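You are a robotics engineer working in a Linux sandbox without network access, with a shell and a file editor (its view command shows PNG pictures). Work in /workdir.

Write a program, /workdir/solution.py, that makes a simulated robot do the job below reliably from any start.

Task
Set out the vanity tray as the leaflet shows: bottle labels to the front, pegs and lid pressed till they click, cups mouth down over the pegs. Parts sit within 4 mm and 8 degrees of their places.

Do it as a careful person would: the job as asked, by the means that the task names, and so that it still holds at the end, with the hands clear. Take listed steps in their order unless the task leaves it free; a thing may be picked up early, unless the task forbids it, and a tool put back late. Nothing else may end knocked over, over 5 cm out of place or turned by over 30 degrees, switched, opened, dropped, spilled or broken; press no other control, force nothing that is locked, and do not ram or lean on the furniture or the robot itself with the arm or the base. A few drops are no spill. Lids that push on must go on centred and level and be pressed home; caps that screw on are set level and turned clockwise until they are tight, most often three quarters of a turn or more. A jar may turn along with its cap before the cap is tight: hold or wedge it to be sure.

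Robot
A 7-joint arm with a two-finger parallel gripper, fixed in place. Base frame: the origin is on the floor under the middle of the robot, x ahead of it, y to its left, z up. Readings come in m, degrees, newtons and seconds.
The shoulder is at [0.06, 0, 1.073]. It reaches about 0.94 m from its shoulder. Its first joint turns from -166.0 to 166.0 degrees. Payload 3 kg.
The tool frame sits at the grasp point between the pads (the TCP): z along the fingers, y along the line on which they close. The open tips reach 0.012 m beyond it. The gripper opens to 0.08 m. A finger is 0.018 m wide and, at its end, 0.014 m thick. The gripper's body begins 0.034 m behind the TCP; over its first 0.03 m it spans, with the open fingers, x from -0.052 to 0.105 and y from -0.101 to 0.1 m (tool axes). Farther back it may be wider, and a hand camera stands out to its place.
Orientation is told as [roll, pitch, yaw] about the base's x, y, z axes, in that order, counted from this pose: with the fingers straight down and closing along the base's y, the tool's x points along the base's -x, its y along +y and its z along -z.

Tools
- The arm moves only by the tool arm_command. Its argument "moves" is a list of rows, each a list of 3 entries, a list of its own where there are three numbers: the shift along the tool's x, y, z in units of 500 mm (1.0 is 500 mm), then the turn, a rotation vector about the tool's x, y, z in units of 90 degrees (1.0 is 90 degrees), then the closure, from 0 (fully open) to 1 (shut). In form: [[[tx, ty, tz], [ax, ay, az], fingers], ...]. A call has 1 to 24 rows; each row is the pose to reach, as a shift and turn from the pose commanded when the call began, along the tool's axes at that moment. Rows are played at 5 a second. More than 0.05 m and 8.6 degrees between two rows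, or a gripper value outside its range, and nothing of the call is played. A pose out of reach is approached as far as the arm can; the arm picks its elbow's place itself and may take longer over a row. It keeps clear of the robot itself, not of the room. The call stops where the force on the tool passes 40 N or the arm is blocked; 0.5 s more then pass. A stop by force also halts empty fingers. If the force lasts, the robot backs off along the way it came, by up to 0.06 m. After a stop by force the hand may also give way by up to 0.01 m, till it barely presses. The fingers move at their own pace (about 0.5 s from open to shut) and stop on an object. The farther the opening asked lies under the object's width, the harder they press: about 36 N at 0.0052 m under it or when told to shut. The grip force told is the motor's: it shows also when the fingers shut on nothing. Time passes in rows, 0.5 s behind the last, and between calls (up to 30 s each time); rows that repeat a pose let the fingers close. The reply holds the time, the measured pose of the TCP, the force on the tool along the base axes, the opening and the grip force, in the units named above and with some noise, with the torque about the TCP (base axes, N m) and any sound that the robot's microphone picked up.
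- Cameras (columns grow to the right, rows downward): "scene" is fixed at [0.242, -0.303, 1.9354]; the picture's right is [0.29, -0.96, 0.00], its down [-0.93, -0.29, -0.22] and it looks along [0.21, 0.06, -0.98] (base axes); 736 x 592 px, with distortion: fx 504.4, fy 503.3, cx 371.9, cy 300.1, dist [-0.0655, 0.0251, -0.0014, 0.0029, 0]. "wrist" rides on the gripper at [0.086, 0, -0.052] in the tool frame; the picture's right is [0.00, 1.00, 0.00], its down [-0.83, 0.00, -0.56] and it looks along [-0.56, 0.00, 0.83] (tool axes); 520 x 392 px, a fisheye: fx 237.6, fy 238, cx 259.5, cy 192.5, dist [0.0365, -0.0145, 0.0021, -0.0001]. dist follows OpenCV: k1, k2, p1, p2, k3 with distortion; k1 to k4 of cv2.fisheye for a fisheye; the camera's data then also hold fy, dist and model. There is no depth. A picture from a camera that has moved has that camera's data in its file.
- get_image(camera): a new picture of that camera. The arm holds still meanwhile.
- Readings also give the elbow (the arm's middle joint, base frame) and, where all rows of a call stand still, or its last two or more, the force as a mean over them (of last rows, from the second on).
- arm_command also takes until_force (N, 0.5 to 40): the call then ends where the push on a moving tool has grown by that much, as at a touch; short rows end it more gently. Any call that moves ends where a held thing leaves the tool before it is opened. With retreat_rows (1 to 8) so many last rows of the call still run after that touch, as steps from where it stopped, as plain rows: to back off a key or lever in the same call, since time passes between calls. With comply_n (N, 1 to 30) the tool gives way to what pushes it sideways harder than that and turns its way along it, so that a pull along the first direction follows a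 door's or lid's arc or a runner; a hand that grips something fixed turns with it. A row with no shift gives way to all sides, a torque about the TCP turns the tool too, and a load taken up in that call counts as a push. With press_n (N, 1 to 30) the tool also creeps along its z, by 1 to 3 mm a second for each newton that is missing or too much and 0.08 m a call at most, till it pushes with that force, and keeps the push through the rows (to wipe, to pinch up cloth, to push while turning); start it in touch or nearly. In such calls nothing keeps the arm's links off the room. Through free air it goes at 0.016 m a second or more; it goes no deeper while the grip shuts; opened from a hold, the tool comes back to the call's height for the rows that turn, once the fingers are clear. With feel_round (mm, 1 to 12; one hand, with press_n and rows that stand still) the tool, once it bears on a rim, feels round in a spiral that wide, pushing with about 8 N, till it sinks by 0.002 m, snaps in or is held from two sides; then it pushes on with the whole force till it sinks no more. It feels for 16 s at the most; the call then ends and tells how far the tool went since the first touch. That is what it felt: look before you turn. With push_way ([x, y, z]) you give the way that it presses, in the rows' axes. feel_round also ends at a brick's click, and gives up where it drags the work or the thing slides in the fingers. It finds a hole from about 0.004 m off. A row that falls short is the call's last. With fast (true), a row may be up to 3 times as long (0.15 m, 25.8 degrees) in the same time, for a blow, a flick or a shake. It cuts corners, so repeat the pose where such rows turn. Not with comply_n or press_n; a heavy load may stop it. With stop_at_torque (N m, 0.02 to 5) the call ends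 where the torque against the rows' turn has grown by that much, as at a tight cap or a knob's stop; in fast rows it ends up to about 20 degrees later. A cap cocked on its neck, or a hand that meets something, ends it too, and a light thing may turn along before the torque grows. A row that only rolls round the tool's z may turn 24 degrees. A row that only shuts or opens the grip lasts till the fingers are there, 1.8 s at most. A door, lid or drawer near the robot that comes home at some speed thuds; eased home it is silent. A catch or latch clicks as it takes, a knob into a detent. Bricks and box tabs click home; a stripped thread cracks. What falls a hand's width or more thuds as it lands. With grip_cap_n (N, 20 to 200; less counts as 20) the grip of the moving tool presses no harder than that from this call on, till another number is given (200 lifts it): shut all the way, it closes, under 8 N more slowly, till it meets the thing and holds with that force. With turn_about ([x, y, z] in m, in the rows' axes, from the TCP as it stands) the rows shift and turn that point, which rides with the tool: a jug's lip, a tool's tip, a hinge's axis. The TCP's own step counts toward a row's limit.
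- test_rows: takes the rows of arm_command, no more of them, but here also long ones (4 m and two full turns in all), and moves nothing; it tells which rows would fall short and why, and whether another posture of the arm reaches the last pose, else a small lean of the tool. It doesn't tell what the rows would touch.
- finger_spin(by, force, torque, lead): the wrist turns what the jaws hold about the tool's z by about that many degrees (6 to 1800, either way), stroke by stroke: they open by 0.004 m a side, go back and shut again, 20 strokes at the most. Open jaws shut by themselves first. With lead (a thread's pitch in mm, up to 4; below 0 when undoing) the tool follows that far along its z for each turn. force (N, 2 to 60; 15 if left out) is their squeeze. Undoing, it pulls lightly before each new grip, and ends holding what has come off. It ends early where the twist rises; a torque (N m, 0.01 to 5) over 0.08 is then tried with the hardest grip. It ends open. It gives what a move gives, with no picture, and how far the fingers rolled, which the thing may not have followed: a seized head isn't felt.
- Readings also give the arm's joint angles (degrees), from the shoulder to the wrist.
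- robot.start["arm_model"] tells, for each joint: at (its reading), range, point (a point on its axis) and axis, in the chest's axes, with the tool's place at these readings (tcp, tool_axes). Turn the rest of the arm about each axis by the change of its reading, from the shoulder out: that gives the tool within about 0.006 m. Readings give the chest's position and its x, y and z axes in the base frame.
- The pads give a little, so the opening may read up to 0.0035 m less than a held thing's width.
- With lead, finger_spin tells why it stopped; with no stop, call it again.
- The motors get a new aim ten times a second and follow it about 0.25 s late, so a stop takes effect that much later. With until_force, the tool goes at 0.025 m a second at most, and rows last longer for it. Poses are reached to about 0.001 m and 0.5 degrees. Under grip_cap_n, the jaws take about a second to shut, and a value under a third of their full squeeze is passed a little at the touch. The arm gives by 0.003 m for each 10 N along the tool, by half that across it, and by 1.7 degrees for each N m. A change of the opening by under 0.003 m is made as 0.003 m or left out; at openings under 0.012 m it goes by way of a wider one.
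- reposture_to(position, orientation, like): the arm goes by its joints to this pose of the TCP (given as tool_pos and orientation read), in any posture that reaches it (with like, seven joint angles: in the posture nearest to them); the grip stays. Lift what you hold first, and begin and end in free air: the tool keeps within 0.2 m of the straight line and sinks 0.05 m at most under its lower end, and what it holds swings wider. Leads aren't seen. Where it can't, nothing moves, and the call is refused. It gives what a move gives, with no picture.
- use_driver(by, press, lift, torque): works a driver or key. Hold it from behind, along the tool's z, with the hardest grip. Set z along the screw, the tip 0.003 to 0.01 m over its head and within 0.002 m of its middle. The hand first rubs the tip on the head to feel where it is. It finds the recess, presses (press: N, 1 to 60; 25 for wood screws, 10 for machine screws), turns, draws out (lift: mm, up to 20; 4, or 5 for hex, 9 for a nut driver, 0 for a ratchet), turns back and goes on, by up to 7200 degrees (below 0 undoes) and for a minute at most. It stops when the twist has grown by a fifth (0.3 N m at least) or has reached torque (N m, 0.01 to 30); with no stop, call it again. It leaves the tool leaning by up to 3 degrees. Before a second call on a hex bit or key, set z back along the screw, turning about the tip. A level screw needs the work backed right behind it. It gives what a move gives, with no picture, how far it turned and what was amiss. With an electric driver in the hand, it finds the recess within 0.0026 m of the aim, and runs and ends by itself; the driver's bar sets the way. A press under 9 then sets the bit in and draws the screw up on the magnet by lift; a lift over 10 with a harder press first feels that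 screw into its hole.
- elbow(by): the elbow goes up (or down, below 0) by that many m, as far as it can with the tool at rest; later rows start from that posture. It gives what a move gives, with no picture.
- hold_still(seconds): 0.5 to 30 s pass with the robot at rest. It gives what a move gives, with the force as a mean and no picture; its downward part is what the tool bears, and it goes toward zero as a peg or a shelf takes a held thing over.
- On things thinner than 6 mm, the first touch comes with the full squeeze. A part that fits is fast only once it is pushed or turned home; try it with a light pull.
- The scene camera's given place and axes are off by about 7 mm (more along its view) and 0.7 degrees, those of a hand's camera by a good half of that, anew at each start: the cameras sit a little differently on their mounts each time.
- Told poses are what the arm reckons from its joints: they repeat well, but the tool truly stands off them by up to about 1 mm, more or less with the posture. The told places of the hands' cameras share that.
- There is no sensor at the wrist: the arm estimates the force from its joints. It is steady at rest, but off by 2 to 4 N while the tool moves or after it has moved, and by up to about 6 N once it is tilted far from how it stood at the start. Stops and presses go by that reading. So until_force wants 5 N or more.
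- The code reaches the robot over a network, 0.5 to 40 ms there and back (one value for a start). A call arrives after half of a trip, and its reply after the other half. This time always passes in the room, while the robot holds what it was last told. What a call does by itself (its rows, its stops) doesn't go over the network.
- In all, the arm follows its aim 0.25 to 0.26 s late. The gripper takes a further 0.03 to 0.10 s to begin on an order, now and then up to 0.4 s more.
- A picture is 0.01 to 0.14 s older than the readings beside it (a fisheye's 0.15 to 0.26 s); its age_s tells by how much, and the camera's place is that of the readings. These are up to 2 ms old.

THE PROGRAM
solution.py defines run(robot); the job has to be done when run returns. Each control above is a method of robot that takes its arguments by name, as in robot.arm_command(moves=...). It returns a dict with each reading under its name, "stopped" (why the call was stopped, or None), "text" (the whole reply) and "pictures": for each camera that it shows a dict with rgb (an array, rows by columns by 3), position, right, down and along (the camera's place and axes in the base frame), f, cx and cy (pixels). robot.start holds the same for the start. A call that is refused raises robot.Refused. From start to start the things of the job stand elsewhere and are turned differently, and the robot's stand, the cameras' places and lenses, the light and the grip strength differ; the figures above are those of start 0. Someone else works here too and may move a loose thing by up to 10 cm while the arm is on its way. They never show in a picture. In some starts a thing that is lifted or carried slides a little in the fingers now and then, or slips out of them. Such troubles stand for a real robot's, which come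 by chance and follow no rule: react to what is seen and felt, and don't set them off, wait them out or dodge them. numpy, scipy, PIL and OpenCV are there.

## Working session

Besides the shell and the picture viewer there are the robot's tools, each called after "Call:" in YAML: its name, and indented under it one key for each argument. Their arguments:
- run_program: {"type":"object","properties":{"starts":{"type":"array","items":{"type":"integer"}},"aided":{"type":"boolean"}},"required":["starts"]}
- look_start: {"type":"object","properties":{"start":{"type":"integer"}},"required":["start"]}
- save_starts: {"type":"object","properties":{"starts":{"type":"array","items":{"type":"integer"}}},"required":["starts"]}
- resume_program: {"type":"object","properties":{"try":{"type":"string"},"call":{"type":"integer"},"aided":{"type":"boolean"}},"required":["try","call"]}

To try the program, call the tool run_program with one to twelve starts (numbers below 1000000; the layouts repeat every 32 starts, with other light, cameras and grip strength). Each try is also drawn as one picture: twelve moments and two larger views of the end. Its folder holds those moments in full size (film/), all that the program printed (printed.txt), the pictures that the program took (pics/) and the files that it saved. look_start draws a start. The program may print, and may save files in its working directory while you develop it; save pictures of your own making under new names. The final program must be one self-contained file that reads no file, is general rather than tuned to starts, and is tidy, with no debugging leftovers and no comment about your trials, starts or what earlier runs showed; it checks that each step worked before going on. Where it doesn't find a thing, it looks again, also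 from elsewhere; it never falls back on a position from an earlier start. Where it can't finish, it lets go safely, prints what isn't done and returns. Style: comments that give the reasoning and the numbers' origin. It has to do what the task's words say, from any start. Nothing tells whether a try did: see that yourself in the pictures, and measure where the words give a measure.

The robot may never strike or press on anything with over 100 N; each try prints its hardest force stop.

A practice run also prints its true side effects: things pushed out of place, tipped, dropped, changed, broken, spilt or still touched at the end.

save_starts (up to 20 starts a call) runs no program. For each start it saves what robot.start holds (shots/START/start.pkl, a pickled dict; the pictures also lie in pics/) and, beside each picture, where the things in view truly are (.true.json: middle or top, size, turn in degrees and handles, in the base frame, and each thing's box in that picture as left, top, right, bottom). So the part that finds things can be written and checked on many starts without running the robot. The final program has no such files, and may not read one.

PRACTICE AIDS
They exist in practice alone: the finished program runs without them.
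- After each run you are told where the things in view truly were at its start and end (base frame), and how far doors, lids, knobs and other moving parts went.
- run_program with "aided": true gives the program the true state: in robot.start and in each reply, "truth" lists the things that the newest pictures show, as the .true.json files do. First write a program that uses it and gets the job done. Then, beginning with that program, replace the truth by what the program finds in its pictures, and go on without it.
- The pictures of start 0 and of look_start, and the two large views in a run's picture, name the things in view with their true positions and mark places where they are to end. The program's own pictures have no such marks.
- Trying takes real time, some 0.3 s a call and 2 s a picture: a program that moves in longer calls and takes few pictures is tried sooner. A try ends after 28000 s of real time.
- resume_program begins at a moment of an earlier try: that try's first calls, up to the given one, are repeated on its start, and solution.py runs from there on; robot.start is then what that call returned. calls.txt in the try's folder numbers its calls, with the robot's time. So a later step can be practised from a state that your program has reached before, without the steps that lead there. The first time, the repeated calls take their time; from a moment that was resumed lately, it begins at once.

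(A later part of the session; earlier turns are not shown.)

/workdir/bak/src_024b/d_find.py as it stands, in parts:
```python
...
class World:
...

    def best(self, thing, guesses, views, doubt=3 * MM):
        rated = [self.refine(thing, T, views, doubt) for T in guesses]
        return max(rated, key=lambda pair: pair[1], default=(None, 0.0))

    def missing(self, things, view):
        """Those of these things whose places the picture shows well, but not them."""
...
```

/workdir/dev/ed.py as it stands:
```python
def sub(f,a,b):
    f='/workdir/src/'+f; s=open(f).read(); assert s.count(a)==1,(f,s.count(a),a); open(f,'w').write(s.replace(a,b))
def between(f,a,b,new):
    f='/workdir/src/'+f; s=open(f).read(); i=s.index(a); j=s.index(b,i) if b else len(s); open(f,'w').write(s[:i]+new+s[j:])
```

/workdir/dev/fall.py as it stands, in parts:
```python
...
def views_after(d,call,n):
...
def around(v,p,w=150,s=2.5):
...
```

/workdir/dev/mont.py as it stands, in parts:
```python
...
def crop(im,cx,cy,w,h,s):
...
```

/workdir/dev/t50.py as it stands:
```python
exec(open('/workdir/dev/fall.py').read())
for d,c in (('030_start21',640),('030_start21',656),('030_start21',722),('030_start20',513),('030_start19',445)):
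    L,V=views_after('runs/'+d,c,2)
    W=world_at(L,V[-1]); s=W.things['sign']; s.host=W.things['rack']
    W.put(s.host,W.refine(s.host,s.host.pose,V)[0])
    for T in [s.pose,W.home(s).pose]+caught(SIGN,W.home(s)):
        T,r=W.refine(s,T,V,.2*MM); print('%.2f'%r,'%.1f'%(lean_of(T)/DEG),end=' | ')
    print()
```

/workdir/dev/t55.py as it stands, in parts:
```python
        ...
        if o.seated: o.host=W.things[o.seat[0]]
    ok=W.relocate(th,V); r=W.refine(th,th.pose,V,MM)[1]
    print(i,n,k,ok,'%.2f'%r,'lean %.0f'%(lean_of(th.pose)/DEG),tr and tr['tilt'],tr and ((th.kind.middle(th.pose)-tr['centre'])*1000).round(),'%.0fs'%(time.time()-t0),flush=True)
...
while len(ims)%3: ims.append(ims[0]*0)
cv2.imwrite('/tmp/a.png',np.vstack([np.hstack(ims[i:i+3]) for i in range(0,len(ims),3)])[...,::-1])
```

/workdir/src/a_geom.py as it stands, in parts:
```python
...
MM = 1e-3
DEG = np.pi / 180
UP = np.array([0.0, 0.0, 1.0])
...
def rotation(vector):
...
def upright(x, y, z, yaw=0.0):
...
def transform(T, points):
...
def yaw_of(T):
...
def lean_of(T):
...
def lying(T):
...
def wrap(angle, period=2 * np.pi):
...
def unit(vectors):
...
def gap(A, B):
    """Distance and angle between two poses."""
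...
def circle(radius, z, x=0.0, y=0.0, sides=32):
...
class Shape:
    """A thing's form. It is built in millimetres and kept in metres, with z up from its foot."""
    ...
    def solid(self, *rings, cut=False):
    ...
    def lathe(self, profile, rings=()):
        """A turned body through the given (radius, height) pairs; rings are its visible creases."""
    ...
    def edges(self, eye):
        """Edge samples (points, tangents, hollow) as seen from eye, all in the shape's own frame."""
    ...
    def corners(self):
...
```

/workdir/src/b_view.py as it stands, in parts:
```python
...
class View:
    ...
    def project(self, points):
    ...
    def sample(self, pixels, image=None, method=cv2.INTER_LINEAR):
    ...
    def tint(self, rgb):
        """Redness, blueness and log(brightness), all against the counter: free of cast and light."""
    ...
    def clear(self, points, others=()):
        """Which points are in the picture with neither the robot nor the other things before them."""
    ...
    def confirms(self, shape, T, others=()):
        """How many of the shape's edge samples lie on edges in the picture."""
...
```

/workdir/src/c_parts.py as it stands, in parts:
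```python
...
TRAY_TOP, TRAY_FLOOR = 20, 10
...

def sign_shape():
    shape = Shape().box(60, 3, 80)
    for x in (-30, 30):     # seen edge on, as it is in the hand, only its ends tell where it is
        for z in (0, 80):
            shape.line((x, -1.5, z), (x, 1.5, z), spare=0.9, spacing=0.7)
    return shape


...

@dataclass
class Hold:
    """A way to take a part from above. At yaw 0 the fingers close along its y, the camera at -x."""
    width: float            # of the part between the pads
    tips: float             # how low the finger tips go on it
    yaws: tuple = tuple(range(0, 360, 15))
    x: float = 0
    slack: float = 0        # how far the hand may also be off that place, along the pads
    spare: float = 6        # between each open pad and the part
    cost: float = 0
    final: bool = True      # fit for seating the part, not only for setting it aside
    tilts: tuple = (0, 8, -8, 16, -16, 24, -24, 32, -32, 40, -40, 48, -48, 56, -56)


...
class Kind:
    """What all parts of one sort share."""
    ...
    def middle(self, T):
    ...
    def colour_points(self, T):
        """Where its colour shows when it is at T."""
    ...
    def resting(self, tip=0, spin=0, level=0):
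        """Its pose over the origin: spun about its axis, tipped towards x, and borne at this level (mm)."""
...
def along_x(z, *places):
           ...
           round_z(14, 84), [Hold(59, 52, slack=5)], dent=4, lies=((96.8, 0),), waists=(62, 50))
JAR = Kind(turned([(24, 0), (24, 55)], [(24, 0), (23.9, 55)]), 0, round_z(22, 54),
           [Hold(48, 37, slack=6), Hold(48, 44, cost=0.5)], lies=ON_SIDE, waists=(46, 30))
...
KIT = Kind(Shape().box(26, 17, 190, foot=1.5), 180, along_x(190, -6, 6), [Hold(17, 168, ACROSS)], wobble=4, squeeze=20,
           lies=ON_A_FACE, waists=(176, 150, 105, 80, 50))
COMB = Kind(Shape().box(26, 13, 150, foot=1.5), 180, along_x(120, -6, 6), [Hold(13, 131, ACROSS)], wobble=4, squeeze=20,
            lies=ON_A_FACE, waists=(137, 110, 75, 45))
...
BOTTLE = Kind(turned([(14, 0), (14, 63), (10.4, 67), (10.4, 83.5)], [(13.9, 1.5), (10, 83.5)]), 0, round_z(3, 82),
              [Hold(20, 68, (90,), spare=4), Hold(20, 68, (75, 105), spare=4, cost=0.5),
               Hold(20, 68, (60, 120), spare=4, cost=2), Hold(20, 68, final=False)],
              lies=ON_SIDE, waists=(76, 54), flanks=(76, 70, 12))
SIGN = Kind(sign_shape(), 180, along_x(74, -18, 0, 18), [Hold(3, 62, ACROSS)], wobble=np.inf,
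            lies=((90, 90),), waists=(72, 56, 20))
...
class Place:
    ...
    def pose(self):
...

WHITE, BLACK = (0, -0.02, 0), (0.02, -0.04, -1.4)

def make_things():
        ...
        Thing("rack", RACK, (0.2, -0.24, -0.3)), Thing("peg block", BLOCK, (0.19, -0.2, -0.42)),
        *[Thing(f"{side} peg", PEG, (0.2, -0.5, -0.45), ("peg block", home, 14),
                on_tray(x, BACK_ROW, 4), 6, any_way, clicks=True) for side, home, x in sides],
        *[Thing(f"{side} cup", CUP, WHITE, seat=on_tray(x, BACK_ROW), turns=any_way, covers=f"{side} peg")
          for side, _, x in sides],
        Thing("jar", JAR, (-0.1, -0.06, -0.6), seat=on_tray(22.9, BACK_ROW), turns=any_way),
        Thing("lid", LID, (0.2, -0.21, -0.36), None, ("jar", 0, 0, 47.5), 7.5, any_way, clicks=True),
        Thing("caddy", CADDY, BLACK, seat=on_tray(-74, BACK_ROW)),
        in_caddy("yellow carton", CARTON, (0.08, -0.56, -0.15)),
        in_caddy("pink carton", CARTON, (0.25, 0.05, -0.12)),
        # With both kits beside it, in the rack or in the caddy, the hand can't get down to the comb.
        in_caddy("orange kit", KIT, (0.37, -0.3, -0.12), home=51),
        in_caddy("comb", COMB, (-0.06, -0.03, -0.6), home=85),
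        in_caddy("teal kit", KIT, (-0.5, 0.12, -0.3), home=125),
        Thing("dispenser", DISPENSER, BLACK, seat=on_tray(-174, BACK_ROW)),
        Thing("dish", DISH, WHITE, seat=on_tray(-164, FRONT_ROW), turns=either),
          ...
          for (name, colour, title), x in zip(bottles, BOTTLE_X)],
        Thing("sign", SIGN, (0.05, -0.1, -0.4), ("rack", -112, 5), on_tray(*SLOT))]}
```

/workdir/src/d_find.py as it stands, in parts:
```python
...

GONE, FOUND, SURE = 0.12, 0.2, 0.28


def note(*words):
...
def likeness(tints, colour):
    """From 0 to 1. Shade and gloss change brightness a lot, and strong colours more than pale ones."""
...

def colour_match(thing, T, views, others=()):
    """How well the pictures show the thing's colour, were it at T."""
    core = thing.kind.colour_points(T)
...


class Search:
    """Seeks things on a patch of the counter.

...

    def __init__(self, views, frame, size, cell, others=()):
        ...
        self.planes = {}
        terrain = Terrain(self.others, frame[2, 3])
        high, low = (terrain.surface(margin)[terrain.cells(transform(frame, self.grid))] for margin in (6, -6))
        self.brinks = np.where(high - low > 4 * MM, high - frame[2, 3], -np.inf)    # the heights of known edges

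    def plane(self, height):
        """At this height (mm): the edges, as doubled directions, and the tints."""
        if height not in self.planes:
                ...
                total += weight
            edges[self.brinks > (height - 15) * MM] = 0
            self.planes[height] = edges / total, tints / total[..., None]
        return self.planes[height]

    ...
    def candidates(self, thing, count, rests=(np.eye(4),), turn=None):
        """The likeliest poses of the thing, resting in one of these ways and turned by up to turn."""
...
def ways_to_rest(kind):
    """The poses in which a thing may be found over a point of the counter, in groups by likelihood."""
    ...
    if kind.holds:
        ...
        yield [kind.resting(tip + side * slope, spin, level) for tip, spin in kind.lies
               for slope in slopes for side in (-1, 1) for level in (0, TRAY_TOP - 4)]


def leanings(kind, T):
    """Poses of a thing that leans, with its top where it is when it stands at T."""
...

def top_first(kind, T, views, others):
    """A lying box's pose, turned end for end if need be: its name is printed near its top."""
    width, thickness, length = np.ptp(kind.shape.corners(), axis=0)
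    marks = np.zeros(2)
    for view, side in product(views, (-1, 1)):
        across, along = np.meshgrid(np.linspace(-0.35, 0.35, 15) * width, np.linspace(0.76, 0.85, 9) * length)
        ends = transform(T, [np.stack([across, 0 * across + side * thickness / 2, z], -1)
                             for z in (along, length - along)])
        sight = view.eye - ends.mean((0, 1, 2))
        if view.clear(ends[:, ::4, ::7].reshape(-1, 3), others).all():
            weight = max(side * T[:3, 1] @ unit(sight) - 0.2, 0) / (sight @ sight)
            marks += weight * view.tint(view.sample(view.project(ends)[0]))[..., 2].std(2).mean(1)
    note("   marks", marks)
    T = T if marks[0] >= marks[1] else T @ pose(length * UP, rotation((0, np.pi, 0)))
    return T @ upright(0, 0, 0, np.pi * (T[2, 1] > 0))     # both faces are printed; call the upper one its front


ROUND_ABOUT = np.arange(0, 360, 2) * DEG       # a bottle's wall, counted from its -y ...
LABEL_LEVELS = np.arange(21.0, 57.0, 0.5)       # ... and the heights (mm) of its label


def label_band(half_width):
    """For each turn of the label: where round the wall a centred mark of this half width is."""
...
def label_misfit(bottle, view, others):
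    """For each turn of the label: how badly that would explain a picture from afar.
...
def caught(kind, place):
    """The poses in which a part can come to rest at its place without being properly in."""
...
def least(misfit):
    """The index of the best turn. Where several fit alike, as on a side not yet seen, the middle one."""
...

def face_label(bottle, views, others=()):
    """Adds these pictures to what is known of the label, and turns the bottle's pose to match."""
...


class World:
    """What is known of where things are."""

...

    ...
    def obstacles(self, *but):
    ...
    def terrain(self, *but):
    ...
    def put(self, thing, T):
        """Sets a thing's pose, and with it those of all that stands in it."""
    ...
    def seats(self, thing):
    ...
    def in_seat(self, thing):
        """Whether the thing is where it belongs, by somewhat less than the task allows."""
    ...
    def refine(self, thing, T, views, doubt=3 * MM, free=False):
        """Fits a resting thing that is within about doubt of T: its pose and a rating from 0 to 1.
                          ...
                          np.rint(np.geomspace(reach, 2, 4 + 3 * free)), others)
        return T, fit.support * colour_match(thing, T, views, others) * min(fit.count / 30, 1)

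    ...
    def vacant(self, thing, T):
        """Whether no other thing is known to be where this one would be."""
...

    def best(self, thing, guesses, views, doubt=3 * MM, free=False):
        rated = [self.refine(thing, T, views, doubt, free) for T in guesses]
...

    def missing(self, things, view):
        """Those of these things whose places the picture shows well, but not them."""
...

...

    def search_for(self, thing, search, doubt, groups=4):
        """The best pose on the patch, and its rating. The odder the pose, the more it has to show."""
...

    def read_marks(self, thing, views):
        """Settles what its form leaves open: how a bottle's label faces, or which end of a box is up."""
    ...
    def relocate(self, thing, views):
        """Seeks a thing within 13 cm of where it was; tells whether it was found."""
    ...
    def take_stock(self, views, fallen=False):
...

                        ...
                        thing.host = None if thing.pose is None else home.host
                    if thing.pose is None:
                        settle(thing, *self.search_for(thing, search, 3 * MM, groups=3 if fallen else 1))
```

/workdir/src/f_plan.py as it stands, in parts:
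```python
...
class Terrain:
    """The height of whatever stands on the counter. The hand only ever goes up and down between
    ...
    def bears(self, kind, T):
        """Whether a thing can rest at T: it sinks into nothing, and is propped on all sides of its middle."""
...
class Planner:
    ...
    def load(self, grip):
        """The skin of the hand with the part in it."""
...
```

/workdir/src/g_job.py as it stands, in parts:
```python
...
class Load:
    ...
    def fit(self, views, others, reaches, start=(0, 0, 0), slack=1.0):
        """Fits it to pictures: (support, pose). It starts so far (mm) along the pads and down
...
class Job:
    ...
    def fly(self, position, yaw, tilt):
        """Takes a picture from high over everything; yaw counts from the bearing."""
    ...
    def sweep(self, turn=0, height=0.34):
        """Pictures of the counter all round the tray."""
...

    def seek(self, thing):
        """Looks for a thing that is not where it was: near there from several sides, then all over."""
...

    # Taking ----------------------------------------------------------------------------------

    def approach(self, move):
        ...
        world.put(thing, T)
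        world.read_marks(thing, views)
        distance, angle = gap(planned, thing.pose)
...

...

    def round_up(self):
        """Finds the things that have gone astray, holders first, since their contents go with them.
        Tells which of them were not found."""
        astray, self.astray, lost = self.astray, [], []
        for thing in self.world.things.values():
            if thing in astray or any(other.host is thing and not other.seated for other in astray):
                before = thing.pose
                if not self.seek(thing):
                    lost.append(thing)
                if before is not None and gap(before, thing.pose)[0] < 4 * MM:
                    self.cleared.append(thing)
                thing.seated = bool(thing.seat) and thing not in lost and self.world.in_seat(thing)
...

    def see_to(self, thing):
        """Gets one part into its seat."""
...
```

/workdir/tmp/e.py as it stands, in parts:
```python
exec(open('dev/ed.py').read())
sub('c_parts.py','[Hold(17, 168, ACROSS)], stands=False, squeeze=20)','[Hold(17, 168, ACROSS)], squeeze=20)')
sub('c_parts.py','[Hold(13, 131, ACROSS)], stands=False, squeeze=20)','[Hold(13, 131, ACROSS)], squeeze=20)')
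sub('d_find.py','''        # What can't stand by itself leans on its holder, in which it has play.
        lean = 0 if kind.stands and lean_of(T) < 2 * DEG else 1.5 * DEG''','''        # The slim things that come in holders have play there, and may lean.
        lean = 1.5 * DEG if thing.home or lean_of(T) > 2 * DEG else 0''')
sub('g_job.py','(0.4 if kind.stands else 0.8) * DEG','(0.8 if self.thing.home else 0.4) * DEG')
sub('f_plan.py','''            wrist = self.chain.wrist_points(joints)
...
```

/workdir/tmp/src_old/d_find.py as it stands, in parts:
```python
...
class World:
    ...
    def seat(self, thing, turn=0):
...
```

View /tmp/a.png

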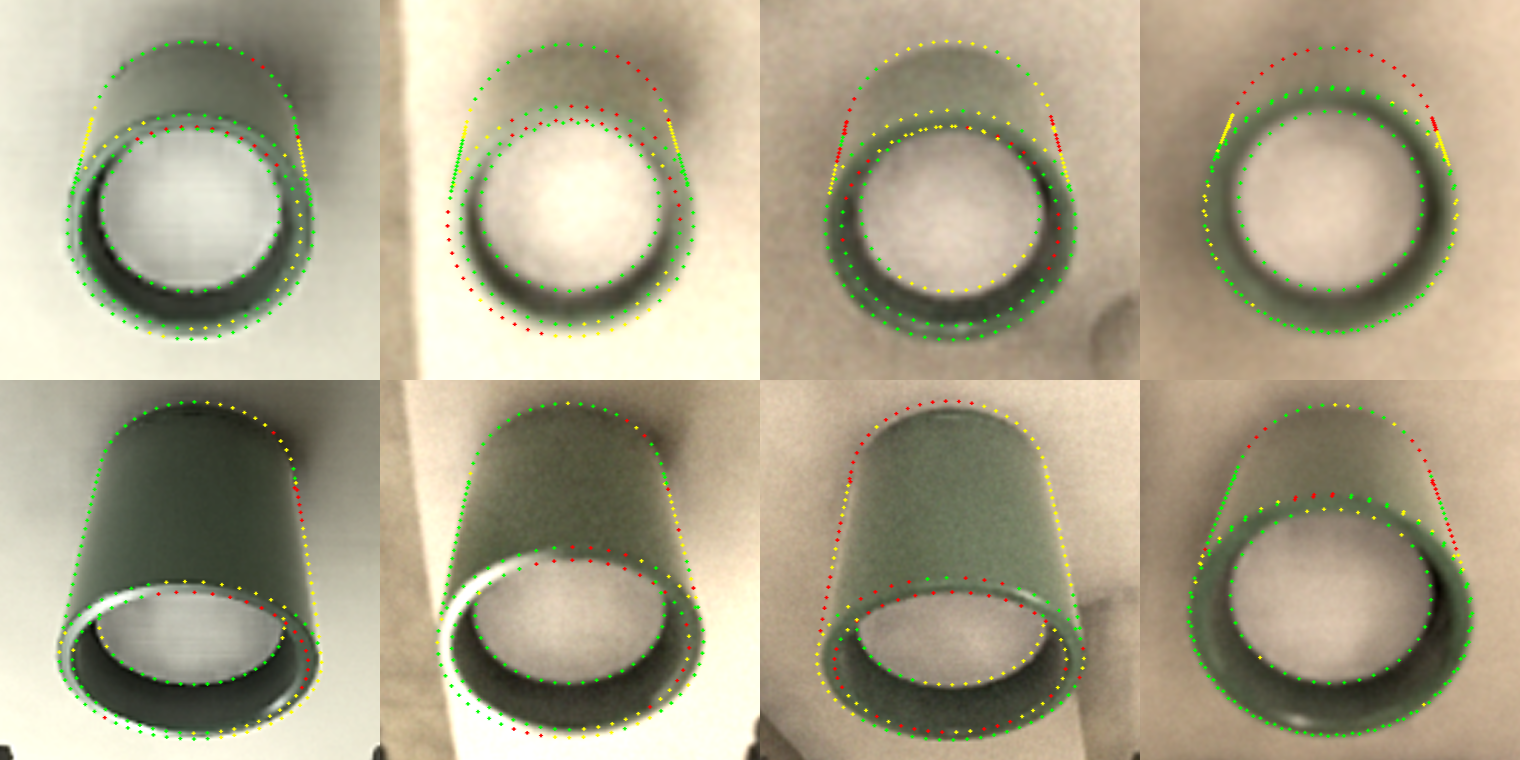

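```bash
cd /workdir; cat > /tmp/e6.py <<'EOF'
exec(open('dev/ed.py').read())
sub('c_parts.py','''def sign_shape():''','''def jar_shape():
    shape = Shape().lathe([(24, 0), (24, 55)], [(24, 0), (23.9, 55), (17.8, 45.2)])     # the last: its cotton pads
    return shape.solid(circle(21, 45, sides=20), circle(21, 60, sides=20), cut=True)


def sign_shape():''')
sub('c_parts.py','JAR = Kind(turned([(24, 0), (24, 55)], [(24, 0), (23.9, 55)]), 0,','JAR = Kind(jar_shape(), 0,')
between('d_find.py','def top_first(','ROUND_ABOUT =','''def top_first(kind, T, views, others):
    """A lying part's pose, turned end for end if need be. A box has its name printed near its top."""
    width, thickness, length = np.ptp(kind.shape.corners(), axis=0)
    turned = T @ pose(length * UP, rotation((0, np.pi, 0)))
    if kind.shape.cones:
        note("   ends", [sum(view.confirms(kind.shape, each, others) for view in views) for each in (T, turned)])
        return max(T, turned, key=lambda each: sum(view.confirms(kind.shape, each, others) for view in views))
    marks = np.zeros(2)
    for view, side in product(views, (-1, 1)):
        across, along = np.meshgrid(np.linspace(-0.35, 0.35, 15) * width, np.linspace(0.76, 0.85, 9) * length)
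        ends = transform(T, [np.stack([across, 0 * across + side * thickness / 2, z], -1)
                             for z in (along, length - along)])
        sight = view.eye - ends.mean((0, 1, 2))
        if view.clear(ends[:, ::4, ::7].reshape(-1, 3), others).all():
            weight = max(side * T[:3, 1] @ unit(sight) - 0.2, 0) / (sight @ sight)
            marks += weight * view.tint(view.sample(view.project(ends)[0]))[..., 2].std(2).mean(1)
    note("   marks", marks)
    T = T if marks[0] >= marks[1] else turned
    return T @ upright(0, 0, 0, np.pi * (T[2, 1] > 0))     # both faces are printed; call the upper one its front


''')
sub('d_find.py','''               for slope in slopes for side in (-1, 1) for level in (0, TRAY_TOP - 4)]
''','''               for slope in slopes for side in (-1, 1) for level in (0, TRAY_TOP - 4)
               ] + [kind.resting(90, 90 + roll) for roll in (-20, 20) if kind is SIGN]
''')
sub('d_find.py','''class World:
''','''@dataclass
class Sighting:
    pose: np.ndarray = None
    rating: float = 0
    host: Thing = None      # what the thing seems to stand in


def likeliest(*sightings):
    return max(sightings, key=lambda sighting: sighting.rating, default=Sighting())


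class World:
''')
between('d_find.py','    def best(self, thing, guesses','    def missing(','''    def best(self, thing, guesses, views, doubt=3 * MM):
        rated = [self.refine(thing, T, views, doubt) for T in guesses]
        return max(rated, key=lambda pair: pair[1], default=(None, 0.0))

''')
between('d_find.py','    def search_for(',None,'''    def search_for(self, thing, search, groups=4):
        """The likeliest pose on the patch. The odder a pose, the more it has to show."""
        kind, doubt = thing.kind, 1.2 * search.cell

        def sighting(guess, oddness, free=False):
            T, rating = self.refine(thing, guess, search.views, doubt, free)
            return Sighting(T, rating * (1 if search.terrain.bears(kind, T) else 0.7) - oddness)

        best, guesses = Sighting(), []
        for oddness, rests in zip(0.03 * np.arange(groups), ways_to_rest(kind)):
            new = [T for T in search.candidates(thing, 12, rests) if self.vacant(thing, T)][:8]
            found = likeliest(*(sighting(T, oddness) for T in new))
            note(f"   search {thing.name} {oddness:.2f} {len(rests)} {found.rating:.2f}")
            best = likeliest(best, found)
            if best.rating > PLAIN and not lying(best.pose):
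                return best
            if new:
                guesses += [found.pose] + (new[:6] if lying(found.pose) else leanings(kind, found.pose))
        if groups > 3 and kind.holds:   # it may be propped on a rim, or lean on another part
            found = likeliest(*(sighting(T, 0.1, free=True) for T in guesses))
            note(f"   search free {found.rating:.2f}")
            best = likeliest(best, found)
        return best

    def search_round(self, thing, near, views):
        """Seeks a thing within 14 cm of this pose."""
        kind = thing.kind
        size = np.linalg.norm(kind.shape.corners()[:, :2], axis=1).max()
        cell = np.clip(size / 25, 2.5 * MM, 5 * MM)
        there = Sighting(*self.refine(thing, near, views, 1.2 * cell), thing.host)
        note(f"   relocate {thing.name} there {there.rating:.2f}")
        if thing.host and there.rating > FOUND and gap(there.pose, thing.pose)[0] < 4 * MM:
            return there
        patch = (0.28 + max(2 * size, kind.shape.corners()[:, 2].max()),) * 2
        search = Search(views, upright(*kind.middle(near)[:2], self.counter), patch, cell, self.obstacles(thing))
        options = [self.search_for(thing, search)]
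        if search.terrain.bears(kind, there.pose):
            options.append(Sighting(there.pose, there.rating - 0.03 * lying(near)))
        # It may have fallen back into its holder, or into its seat.
        for place in ([self.home(thing)] if thing.home else []) + (self.seats(thing)[:1] if thing.seat else []):
            if place.host.pose is not None and gap(place.pose, near)[0] < 0.14:
                T, rating = self.best(thing, [place.pose] + caught(kind, place), views, 1.5 * MM)
                options.append(Sighting(T, rating + 0.03, place.host))
        return likeliest(*options)

    def whole_counter(self, views, *but):
        return Search(views, self.tray.pose @ pose((0, 0.03, 0)), (1.36, 0.66), 2.5 * MM, self.obstacles(*but))

    def accept(self, thing, sighting, views):
        """Takes a sighting for true, and settles what the thing's form leaves open."""
        T, last, kind = sighting.pose, thing.pose, thing.kind
        if lying(T):
            T = top_first(kind, T, views, self.obstacles(thing))
        elif last is not None and not lying(last):
            # Of the turns that look alike, the nearest: what stands in the thing has not changed sides.
            turn = yaw_of(T) - yaw_of(last)
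            T = T @ upright(0, 0, 0, (wrap(turn, kind.period * DEG) if kind.period else 0) - turn)
        if last is None or gap(T, last)[0] > 4 * MM:
            thing.seated, thing.clicked, thing.label = False, False, 0
        thing.host = sighting.host
        self.put(thing, T)
        self.read_label(thing, views)

    def read_label(self, thing, views):
        """Adds these pictures to what is known of a bottle's label, and turns its pose to match."""
        if thing.kind is BOTTLE and not thing.seated and not lying(thing.pose):
            misfit = thing.label + sum(label_misfit(thing, view, self.obstacles(thing)) for view in views)
            thing.label = np.roll(misfit, -least(misfit))
            thing.pose = thing.pose @ upright(0, 0, 0, ROUND_ABOUT[least(misfit)])

    def take_stock(self, views):
        """Finds the things that have no pose yet, standing as they were handed out."""
        def settle(thing, sighting):
            if sighting.rating < 0.3: note("found", thing.name, round(sighting.rating, 2))
            if sighting.rating > FOUND:
                self.accept(thing, sighting, views)

        leaflet = self.things["leaflet"]
        if leaflet.pose is None:    # it stands behind the tray, facing the front
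            search = Search(views, self.tray.pose @ pose((0.1, 0.25, 0)), (1.0, 0.4), 5 * MM, self.obstacles())
            settle(leaflet, Sighting(*self.best(leaflet, search.candidates(leaflet, 3, turn=35 * DEG), views, 8 * MM)))
        # White things show faintly on the white counter, so they are sought once the rest is masked.
        for white in (False, True):
            search = self.whole_counter(views)
            for thing in self.things.values():
                if thing.pose is None and thing is not leaflet and (thing.colour == WHITE) == white:
                    home = thing.home and self.home(thing)
                    if home and home.host.pose is not None:
                        guesses, doubt = [home.pose] + caught(thing.kind, home), (0.2 if thing.kind is SIGN else 2) * MM
                        settle(thing, Sighting(*self.best(thing, guesses, views, doubt), home.host))
                    if thing.pose is None:
                        settle(thing, self.search_for(thing, search, groups=1))
''')
between('d_find.py','def face_label(','@dataclass\nclass Sighting','')
sub('d_find.py','GONE, FOUND, SURE = 0.12, 0.2, 0.28\n','''# Ratings. Things in their true places get 0.3 to 0.9, chance matches with other things seldom over 0.25.
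GONE, FOUND, SURE, PLAIN = 0.12, 0.2, 0.28, 0.55
''')
sub('d_find.py','''        terrain = Terrain(self.others, frame[2, 3])
''','''        self.terrain = terrain = Terrain(self.others, frame[2, 3])
''')
sub('g_job.py','world.read_marks(thing, views)','world.read_label(thing, views)')
between('g_job.py','    def seek(','    # Taking ---','''    def look_round(self, thing, near):
        """Seeks a thing about this pose, from two sides or four: (sighting, pictures)."""
        views = []
        for yaws in ((0, 180), (90, -90)):
            views += [self.fly((*thing.kind.middle(near)[:2], self.world.counter + 0.29), yaw, -22) for yaw in yaws]
            sighting = self.world.search_round(thing, near, views)
            note(f"   relocate {thing.name} {sighting.rating:.2f}", sighting.pose is not None and (sighting.pose[:3, 3] - near[:3, 3]) * 1000, 0 if sighting.pose is None else round(lean_of(sighting.pose) / DEG))
            # What lies may be propped on something, which takes pictures from all sides to tell.
            if sighting.rating > (SURE if sighting.host else PLAIN) and lean_of(sighting.pose) < 5 * DEG:
                break
        return sighting, views

    def seek(self, thing):
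        """Looks for a thing that is not where it was: near there, and unless it is plain to see
        there, all over the counter. If it is nowhere, it is left without a pose."""
        world, near, best, views = self.world, thing.pose, Sighting(), []
        if near is None and thing.home and world.home(thing).host.pose is not None:
            near = world.home(thing).pose
        if near is not None:
            best, views = self.look_round(thing, near)
        if best.rating < (SURE if best.host else PLAIN):
            afar = world.search_for(thing, world.whole_counter(views + self.sweep(-40, 0.31), thing), groups=3)
            note(f"   afar {afar.rating:.2f}")
            if afar.rating > max(best.rating - 0.1, GONE) and (best.rating < SURE or gap(afar.pose, best.pose)[0] > 0.1):
                best, views = max((best, views), self.look_round(thing, afar.pose), key=lambda pair: pair[0].rating)
        if best.rating > SURE:
            world.accept(thing, best, views)
        else:
            thing.pose, thing.host, thing.seated = None, None, False

''')
between('g_job.py','    def round_up(','    def see_to(','''    def round_up(self):
        """Finds the things that have gone astray, holders first, since their contents go with them."""
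        astray, self.astray = self.astray, []
        for thing in self.world.things.values():
            if thing in astray or any(other.host is thing and not other.seated for other in astray):
                self.seek(thing)
                if thing.pose is not None:
                    self.cleared.append(thing)
                    thing.seated = bool(thing.seat) and self.world.in_seat(thing)

''')
sub('g_job.py','''                if thing.pose is None:
                    self.astray.append(thing)
                if thing in self.round_up():
''','''                if thing.pose is None:
                    self.astray.append(thing)
                self.round_up()
                if thing.pose is None:
''')
EOF
python /tmp/e6.py
python - <<'EOF'
s=open('/workdir/dev/t55.py').read()
s=s.replace("ok=W.relocate(th,V); r=W.refine(th,th.pose,V,MM)[1]","S=W.search_round(th,th.pose,V); r=S.rating; ok=S.host and S.host.name\n    if S.pose is not None: W.accept(th,S,V)")
s=s.replace("'/tmp/a.png'","'/tmp/a%s.png'%os.environ.get('N','')")
open('/workdir/dev/t55.py','w').write(s)
EOF
N=1 python dev/t55.py 0 1 2 3 4 5 6 7 8 9 12 13 14 15 16 18 19 20 21 22 23 > /tmp/o1.txt 2>&1 & cd /workdir; N=2 python dev/t55.py 25 26 27 28 29 30 31 32 33 34 35 36 37 38 39 40 41 42 10 11 17 24 > /tmp/o2.txt 2>&1; wait; cat /tmp/o1.txt /tmp/o2.txt
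```

```text
0 right cup 2 None 0.72 lean 0 0 [  57. -233.   -9.] 1s
1 sign 2 None 0.48 lean 90 90 [1. 1. 0.] 4s
2 soap 2 None 0.82 lean 0 0 [-2. -1. -2.] 1s
3 conditioner 2 None 0.70 lean 0 0 [0. 1. 0.] 1s
4 left peg 2 None 0.24 lean 20 None None 4s
5 left cup 2 None 0.60 lean 3 0 [-1. -1.  1.] 8s
6 right cup 2 None 0.61 lean 0 0 [-1.  1.  1.] 2s
7 right peg 2 None 0.42 lean 1 None None 6s
8 jar 2 None 0.47 lean 0 None None 7s
9 lid 2 None 0.64 lean 0 None None 0s
12 dish 2 None 0.81 lean 0 0 [-0.  0.  0.] 1s
13 soap 2 None 0.68 lean 0 0 [-0. -1. -2.] 0s
14 shampoo 2 None 0.63 lean 0 0 [-0.  0.  1.] 0s
15 conditioner 2 None 0.77 lean 0 0 [0. 0. 1.] 1s
16 shower gel 4 None 0.61 lean 90 90 [-0.  0. -0.] 10s
18 sign 4 None 0.34 lean 90 90 [13. 33.  1.] 6s
19 left peg 4 None 0.40 lean 81 None None 10s
20 right peg 4 None 0.57 lean 107 None None 7s
21 left cup 4 None 0.73 lean 96 95 [ 0. -0.  1.] 10s
22 right cup 2 None 0.55 lean 0 0 [-0.  2.  0.] 2s
23 jar 4 None 0.58 lean 90 None None 9s
25 caddy 2 None 0.69 lean 0 0 [-0.  1. -1.] 2s
26 yellow carton 2 None 0.83 lean 0 0 [ 0.  0. -2.] 0s
27 pink carton 2 None 0.69 lean 0 0 [ 0.  1. -2.] 1s
28 orange kit 4 None 0.41 lean 114 67 [ 2.  1. -0.] 28s
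29 comb 4 None 0.42 lean 102 104 [-0. -2.  2.] 19s
30 teal kit 4 None 0.74 lean 90 90 [-1. -0.  0.] 24s
31 teal kit 4 None 0.61 lean 89 90 [ 2. -1. -1.] 23s
32 teal kit 4 None 0.65 lean 90 90 [ 2. -1. -0.] 28s
33 dispenser 2 None 0.43 lean 0 0 [ 1. -6. -1.] 21s
34 dish 2 None 0.81 lean 0 0 [ 0. -0. -1.] 1s
35 conditioner 4 None 0.72 lean 89 90 [0. 0. 1.] 12s
36 shampoo 2 None 0.66 lean 0 0 [-0. -0.  0.] 1s
37 shower gel 4 None 0.81 lean 91 90 [-0.  1. -1.] 12s
38 body lotion 4 None 0.79 lean 89 90 [ 1. -0. -0.] 12s
39 sign 4 None 0.36 lean 91 90 [-0. -0. -1.] 8s
40 soap 2 None 0.79 lean 0 0 [ 1. -1. -2.] 0s
41 body lotion 4 None 0.74 lean 90 90 [-0.  0. -0.] 12s
42 body lotion 2 None 0.72 lean 0 0 [0. 0. 1.] 0s
10 caddy 4 None 0.26 lean 0 90 [ 1. -2.  2.] 15s
11 dispenser 4 None 0.11 lean 90 91 [365.  32.   0.] 32s
17 body lotion 4 tray 0.03 lean 0 90 [246. 405. 777.] 11s
24 lid 4 None 0.13 lean 143 None None 11s
```

```bash
cd /workdir; python dev/t55.py -v 18 1; python dev/t57.py 18 | grep -v '   ok'; python dev/t59.py 18 24 1 3 
```

```text
   relocate sign there 0.03
   search sign 0.00 0 0.00
   search sign 0.03 1 0.04
   search sign 0.06 2 0.34
   search sign 0.09 18 0.27
   search free 0.32
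   marks [0.2684 1.1403]
18 sign 4 None 0.34 lean 90 90 [13. 33.  1.] 7s
   relocate sign there 0.11
   search sign 0.00 0 0.00
   search sign 0.03 1 0.48
   search sign 0.06 2 0.17
   search sign 0.09 18 0.37
   search free 0.47
   marks [0.0542 0.3652]
1 sign 2 None 0.48 lean 90 90 [1. 1. 0.] 5s
sign 0 0 0 0.0s 0.0s
   all 
sign 1 20 6 0.2s 0.0s
   all 0.04/149/90 0.04/156/90 0.04/20/90 0.04/189/90 0.03/136/90 0.03/174/90 0.03/138/90 0.03/45/90 0.03/222/90 0.03/210/90
sign 2 40 12 0.4s 0.0s
   all 0.19/37/90 0.19/2/90 0.17/152/90 0.16/140/90 0.13/168/90 0.13/142/90 0.10/73/90 0.10/114/90 0.10/62/90 0.10/75/90
sign 3 360 61 2.4s 0.0s
   all 0.27/140/107 0.27/140/73 0.26/138/117 0.26/138/63 0.25/8/73 0.24/8/107 0.23/36/107 0.22/14/117 0.22/35/117 0.21/14/63
```

View /tmp/a.png

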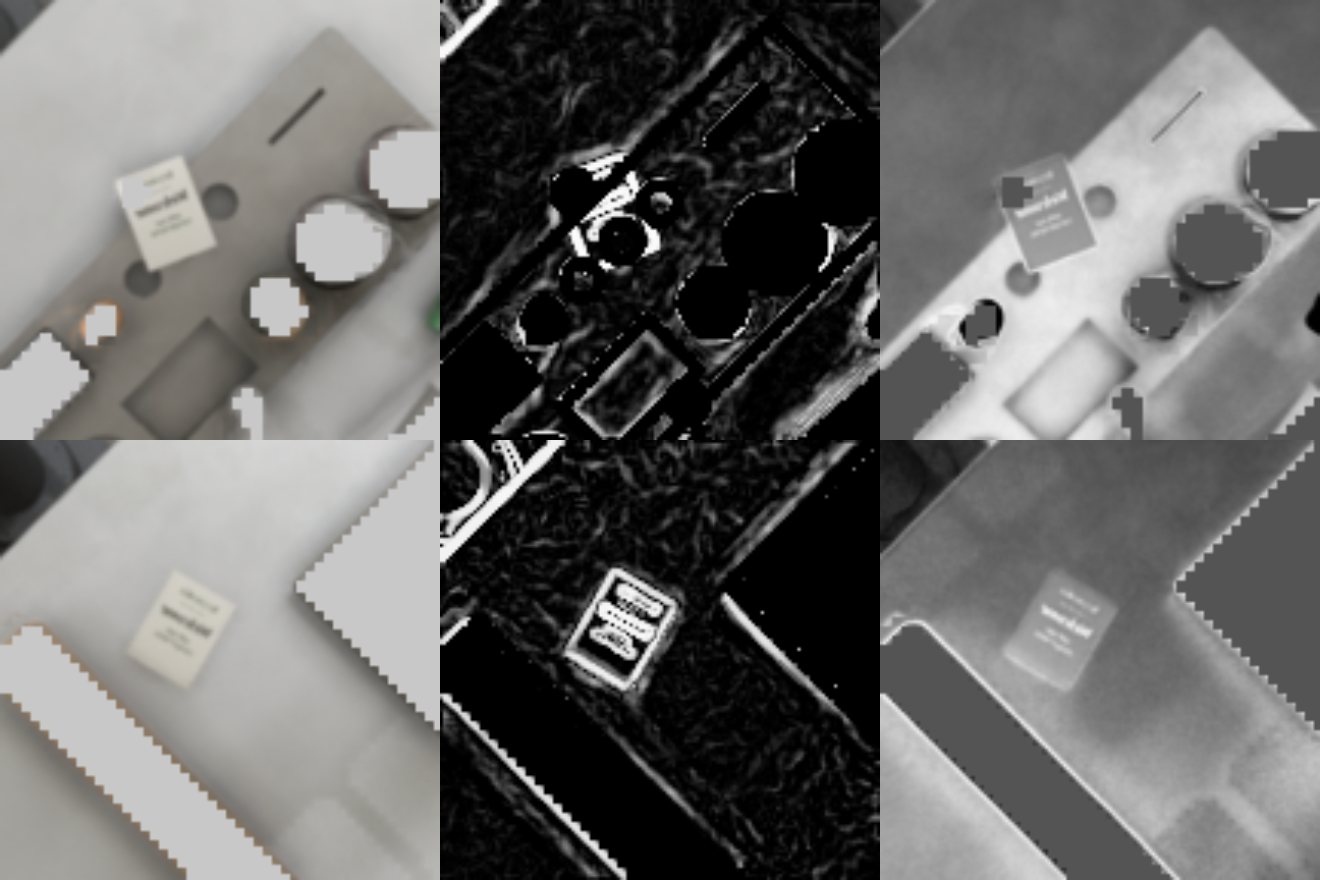

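```bash
cd /workdir; cat > /tmp/e7.py <<'EOF'
exec(open('dev/ed.py').read())
sub('c_parts.py','SIGN, (0.05, -0.1, -0.4)','SIGN, (0.03, -0.09, -0.15)')
sub('c_parts.py','along_x(74, -18, 0, 18)','along_x(79.5, -18, 0, 18)')
sub('d_find.py','''            edges[self.brinks > (height - 15) * MM] = 0
''','')
between('d_find.py','        self.terrain = terrain = Terrain','\n    def plane(','''        self.terrain = Terrain(self.others, frame[2, 3])
''')
sub('d_find.py','''    marks = np.zeros(2)
    for view, side in''','''    if kind in (KIT, COMB):
        return max(T, turned, key=lambda each: colour_match(YELLOW, transform(each, [(length - 2 * MM) * UP]), views, others))
    marks = np.zeros(2)
    for view, side in''')
sub('d_find.py','''"""A lying part's pose, turned end for end if need be. A box has its name printed near its top."""''','''"""A lying part's pose, turned end for end if need be. The long boxes have yellow tops, and
    the others have their names printed near their tops."""''')
between('d_find.py','def colour_match(','class Search:','''def colour_match(colour, points, views, others=()):
    """How well the pictures show this colour at these points."""
    match = np.concatenate([likeness(view.tint(view.sample(view.project(points[view.clear(points, others)])[0])), colour)
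                            for view in views])
    return match.mean() if len(match) else 0.0


''')
sub('d_find.py','''        return T, fit.support * colour_match(thing, T, views, others) * min(fit.count / 30, 1)''','''        colour = colour_match(thing.colour, kind.colour_points(T), views, others) if thing.colour else 1
        return T, fit.support * colour * min(fit.count / 30, 1)''')
sub('c_parts.py','WHITE, BLACK = (0, -0.02, 0), (0.02, -0.04, -1.4)','WHITE, BLACK, YELLOW = (0, -0.02, 0), (0.02, -0.04, -1.4), (0.08, -0.56, -0.15)')
sub('c_parts.py','CARTON, (0.08, -0.56, -0.15))','CARTON, YELLOW)')
EOF
python /tmp/e7.py; python dev/t50.py
N=1 python dev/t55.py 1 4 5 7 8 15 16 18 19 20 21 23 > /tmp/o1.txt 2>&1 & cd /workdir; N=2 python dev/t55.py 28 29 30 31 35 39 10 17 24 > /tmp/o2.txt 2>&1; wait; cat /tmp/o1.txt /tmp/o2.txt
```

```text
0.20 0.8 | 0.21 0.8 | 0.00 3.5 | 0.81 2.1 | 
0.05 1.5 | 0.12 0.6 | 0.00 2.3 | 0.78 2.0 | 
0.11 3.1 | 0.11 1.2 | 0.03 4.2 | 0.80 2.0 | 
0.74 1.5 | 0.01 1.0 | 0.00 3.0 | 0.69 2.1 | 
0.74 1.5 | 0.29 0.7 | 0.00 2.7 | 0.75 2.1 | 
1 sign 2 None 0.68 lean 93 90 [1. 0. 1.] 5s
4 left peg 2 None 0.19 lean 23 None None 6s
5 left cup 2 None 0.60 lean 3 0 [-1. -1.  1.] 8s
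7 right peg 2 None 0.42 lean 1 None None 7s
8 jar 2 None 0.47 lean 0 None None 9s
15 conditioner 2 None 0.77 lean 0 0 [0. 0. 1.] 2s
16 shower gel 4 None 0.61 lean 90 90 [-0.  0. -0.] 11s
18 sign 4 None 0.48 lean 90 90 [1. 0. 0.] 7s
19 left peg 4 None 0.28 lean 90 None None 8s
20 right peg 4 None 0.56 lean 79 None None 9s
21 left cup 4 None 0.73 lean 96 95 [ 0. -0.  1.] 14s
23 jar 4 None 0.58 lean 90 None None 13s
28 orange kit 4 None 0.42 lean 67 67 [1. 1. 0.] 32s
29 comb 4 None 0.42 lean 102 104 [-0. -2.  2.] 24s
30 teal kit 4 None 0.74 lean 90 90 [-3. -1.  0.] 32s
31 teal kit 4 None 0.61 lean 89 90 [ 2. -1. -1.] 34s
35 conditioner 4 None 0.72 lean 89 90 [0. 0. 1.] 12s
39 sign 4 None 0.43 lean 91 90 [-0. -0. -1.] 8s
10 caddy 4 None 0.26 lean 0 90 [ 1. -2.  2.] 14s
17 body lotion 4 tray 0.03 lean 0 90 [246. 405. 777.] 11s
24 lid 4 None 0.13 lean 143 None None 10s
```

```bash
cd /workdir; python dev/t55.py -v 19 20 23 | grep -E 'ends|peg 4|jar 4|search'; cat > dev/t61.py <<'EOF'
exec(open('/workdir/dev/fall.py').read())
ims=[]
for d,c,n in (('028_start11',56,'left peg'),('028_start11',105,'right peg'),('028_start11',127,'right peg'),('028_start10',166,'left peg')):
    L,V=views_after('runs/'+d,c,3); col=[]
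    for v in V[1:3]:
        T=V[2].meta['poses'][n]; p=v.project(transform(T,[[0,0,0],[0,0,.062]]))[0]; w=max(np.linalg.norm(p[0]-p[1])*1.4,50); c=p.mean(0)
        im=cv2.resize(crop((v.rgb*1.3).clip(0,255).astype(np.uint8),c[0],c[1],w,w,380/w),(380,380))
        q=(p[0]-(c-w/2))*380/w; cv2.circle(im,(int(q[0]),int(q[1])),3,(255,0,0),-1)
        col.append(im)
    ims.append(np.vstack(col))
cv2.imwrite('/tmp/a.png',np.hstack(ims)[...,::-1])
EOF
python dev/t61.py
```

```text
   search left peg 0.00 1 0.22
   search left peg 0.03 1 0.00
   search left peg 0.06 4 0.28
   search left peg 0.09 12 0.18
   search free 0.23
   ends [np.float32(165.13928), np.float32(134.71327)]
19 left peg 4 None 0.28 lean 90 None None 9s
   search right peg 0.00 1 0.21
   search right peg 0.03 1 0.00
   search right peg 0.06 4 0.32
   search right peg 0.09 12 0.35
   search free 0.56
   ends [np.float32(226.44434), np.float32(167.94391)]
20 right peg 4 None 0.56 lean 79 None None 9s
   search jar 0.00 1 0.14
   search jar 0.03 1 0.58
   search jar 0.06 4 0.19
   search jar 0.09 12 0.27
   search free 0.49
   ends [np.float32(372.88672), np.float32(375.95367)]
23 jar 4 None 0.58 lean 90 None None 12s
```

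View /tmp/a.png

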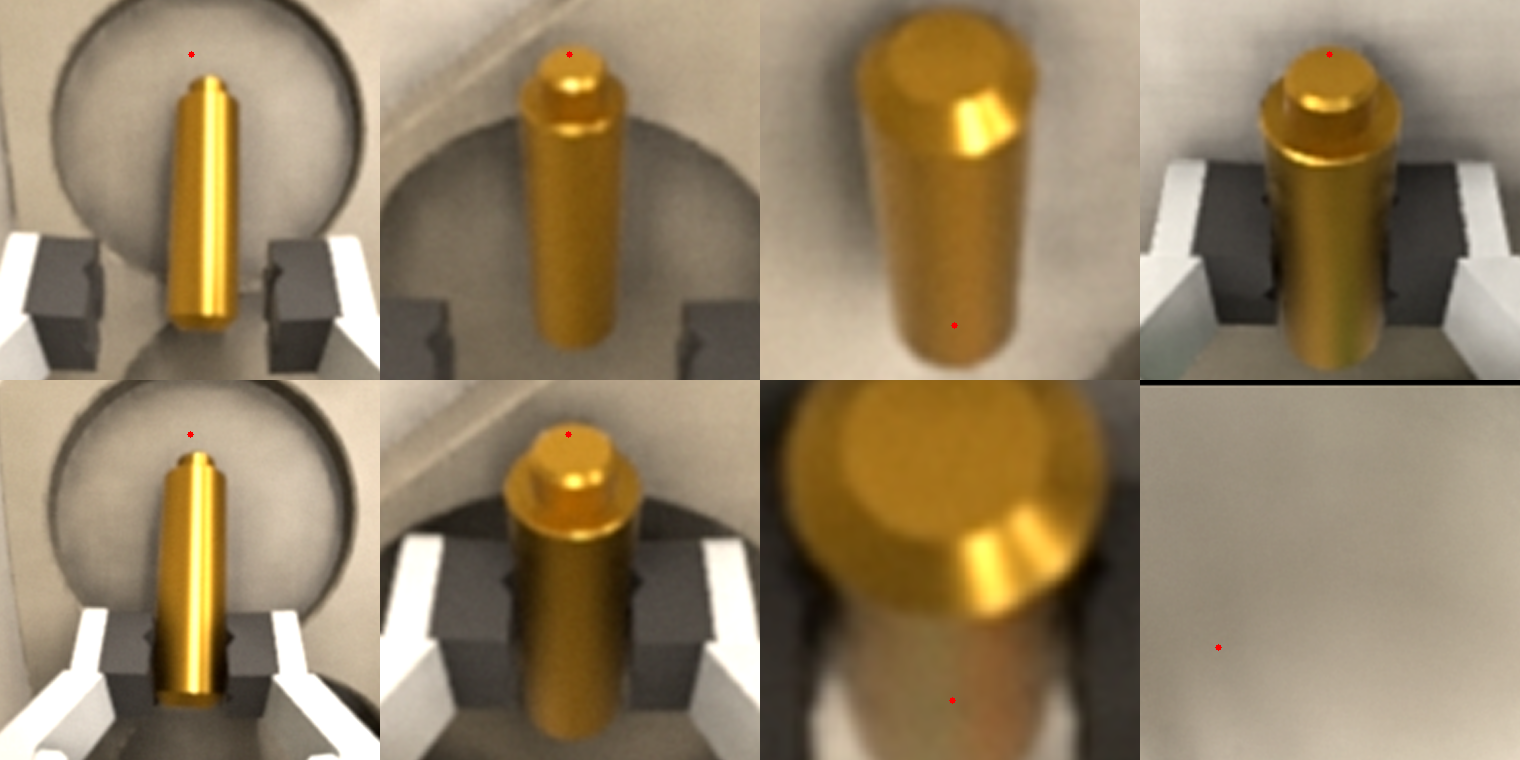

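```bash
cd /workdir; cat > dev/t62.py <<'EOF'
exec(open('/workdir/dev/fall.py').read())
cases=pickle.load(open('tmp/falls.pkl','rb'))
d,c,n,k,tr=cases[23]; L,V=views_after(d,c,7); T=V[5].meta['poses'][n]
cv2.imwrite('/tmp/a.png',np.vstack([np.hstack([cv2.resize(around(v,JAR.middle(T),90,4),(380,380)) for v in vs]) for vs in (V[:4],V[3:7])])[...,::-1])
for v in V: print(v.eye-JAR.middle(T), T[:3,2]@unit(v.eye-JAR.middle(T)))
EOF
python dev/t62.py
```

```text
[0.0088 0.0446 0.3498] 0.07623262545358334
[0.1255 0.0686 0.3488] 0.363482237400336
[ 0.0066 -0.0599  0.3494] -0.0942343272092981
[-0.0069  0.0591  0.3501] 0.0617059051102681
[0.0987 0.0646 0.238 ] 0.43035142191595827
[0.0989 0.0643 0.0778] 0.8263204148103942
[-0.0588 -0.0066  0.3497] -0.16304407145786046
```

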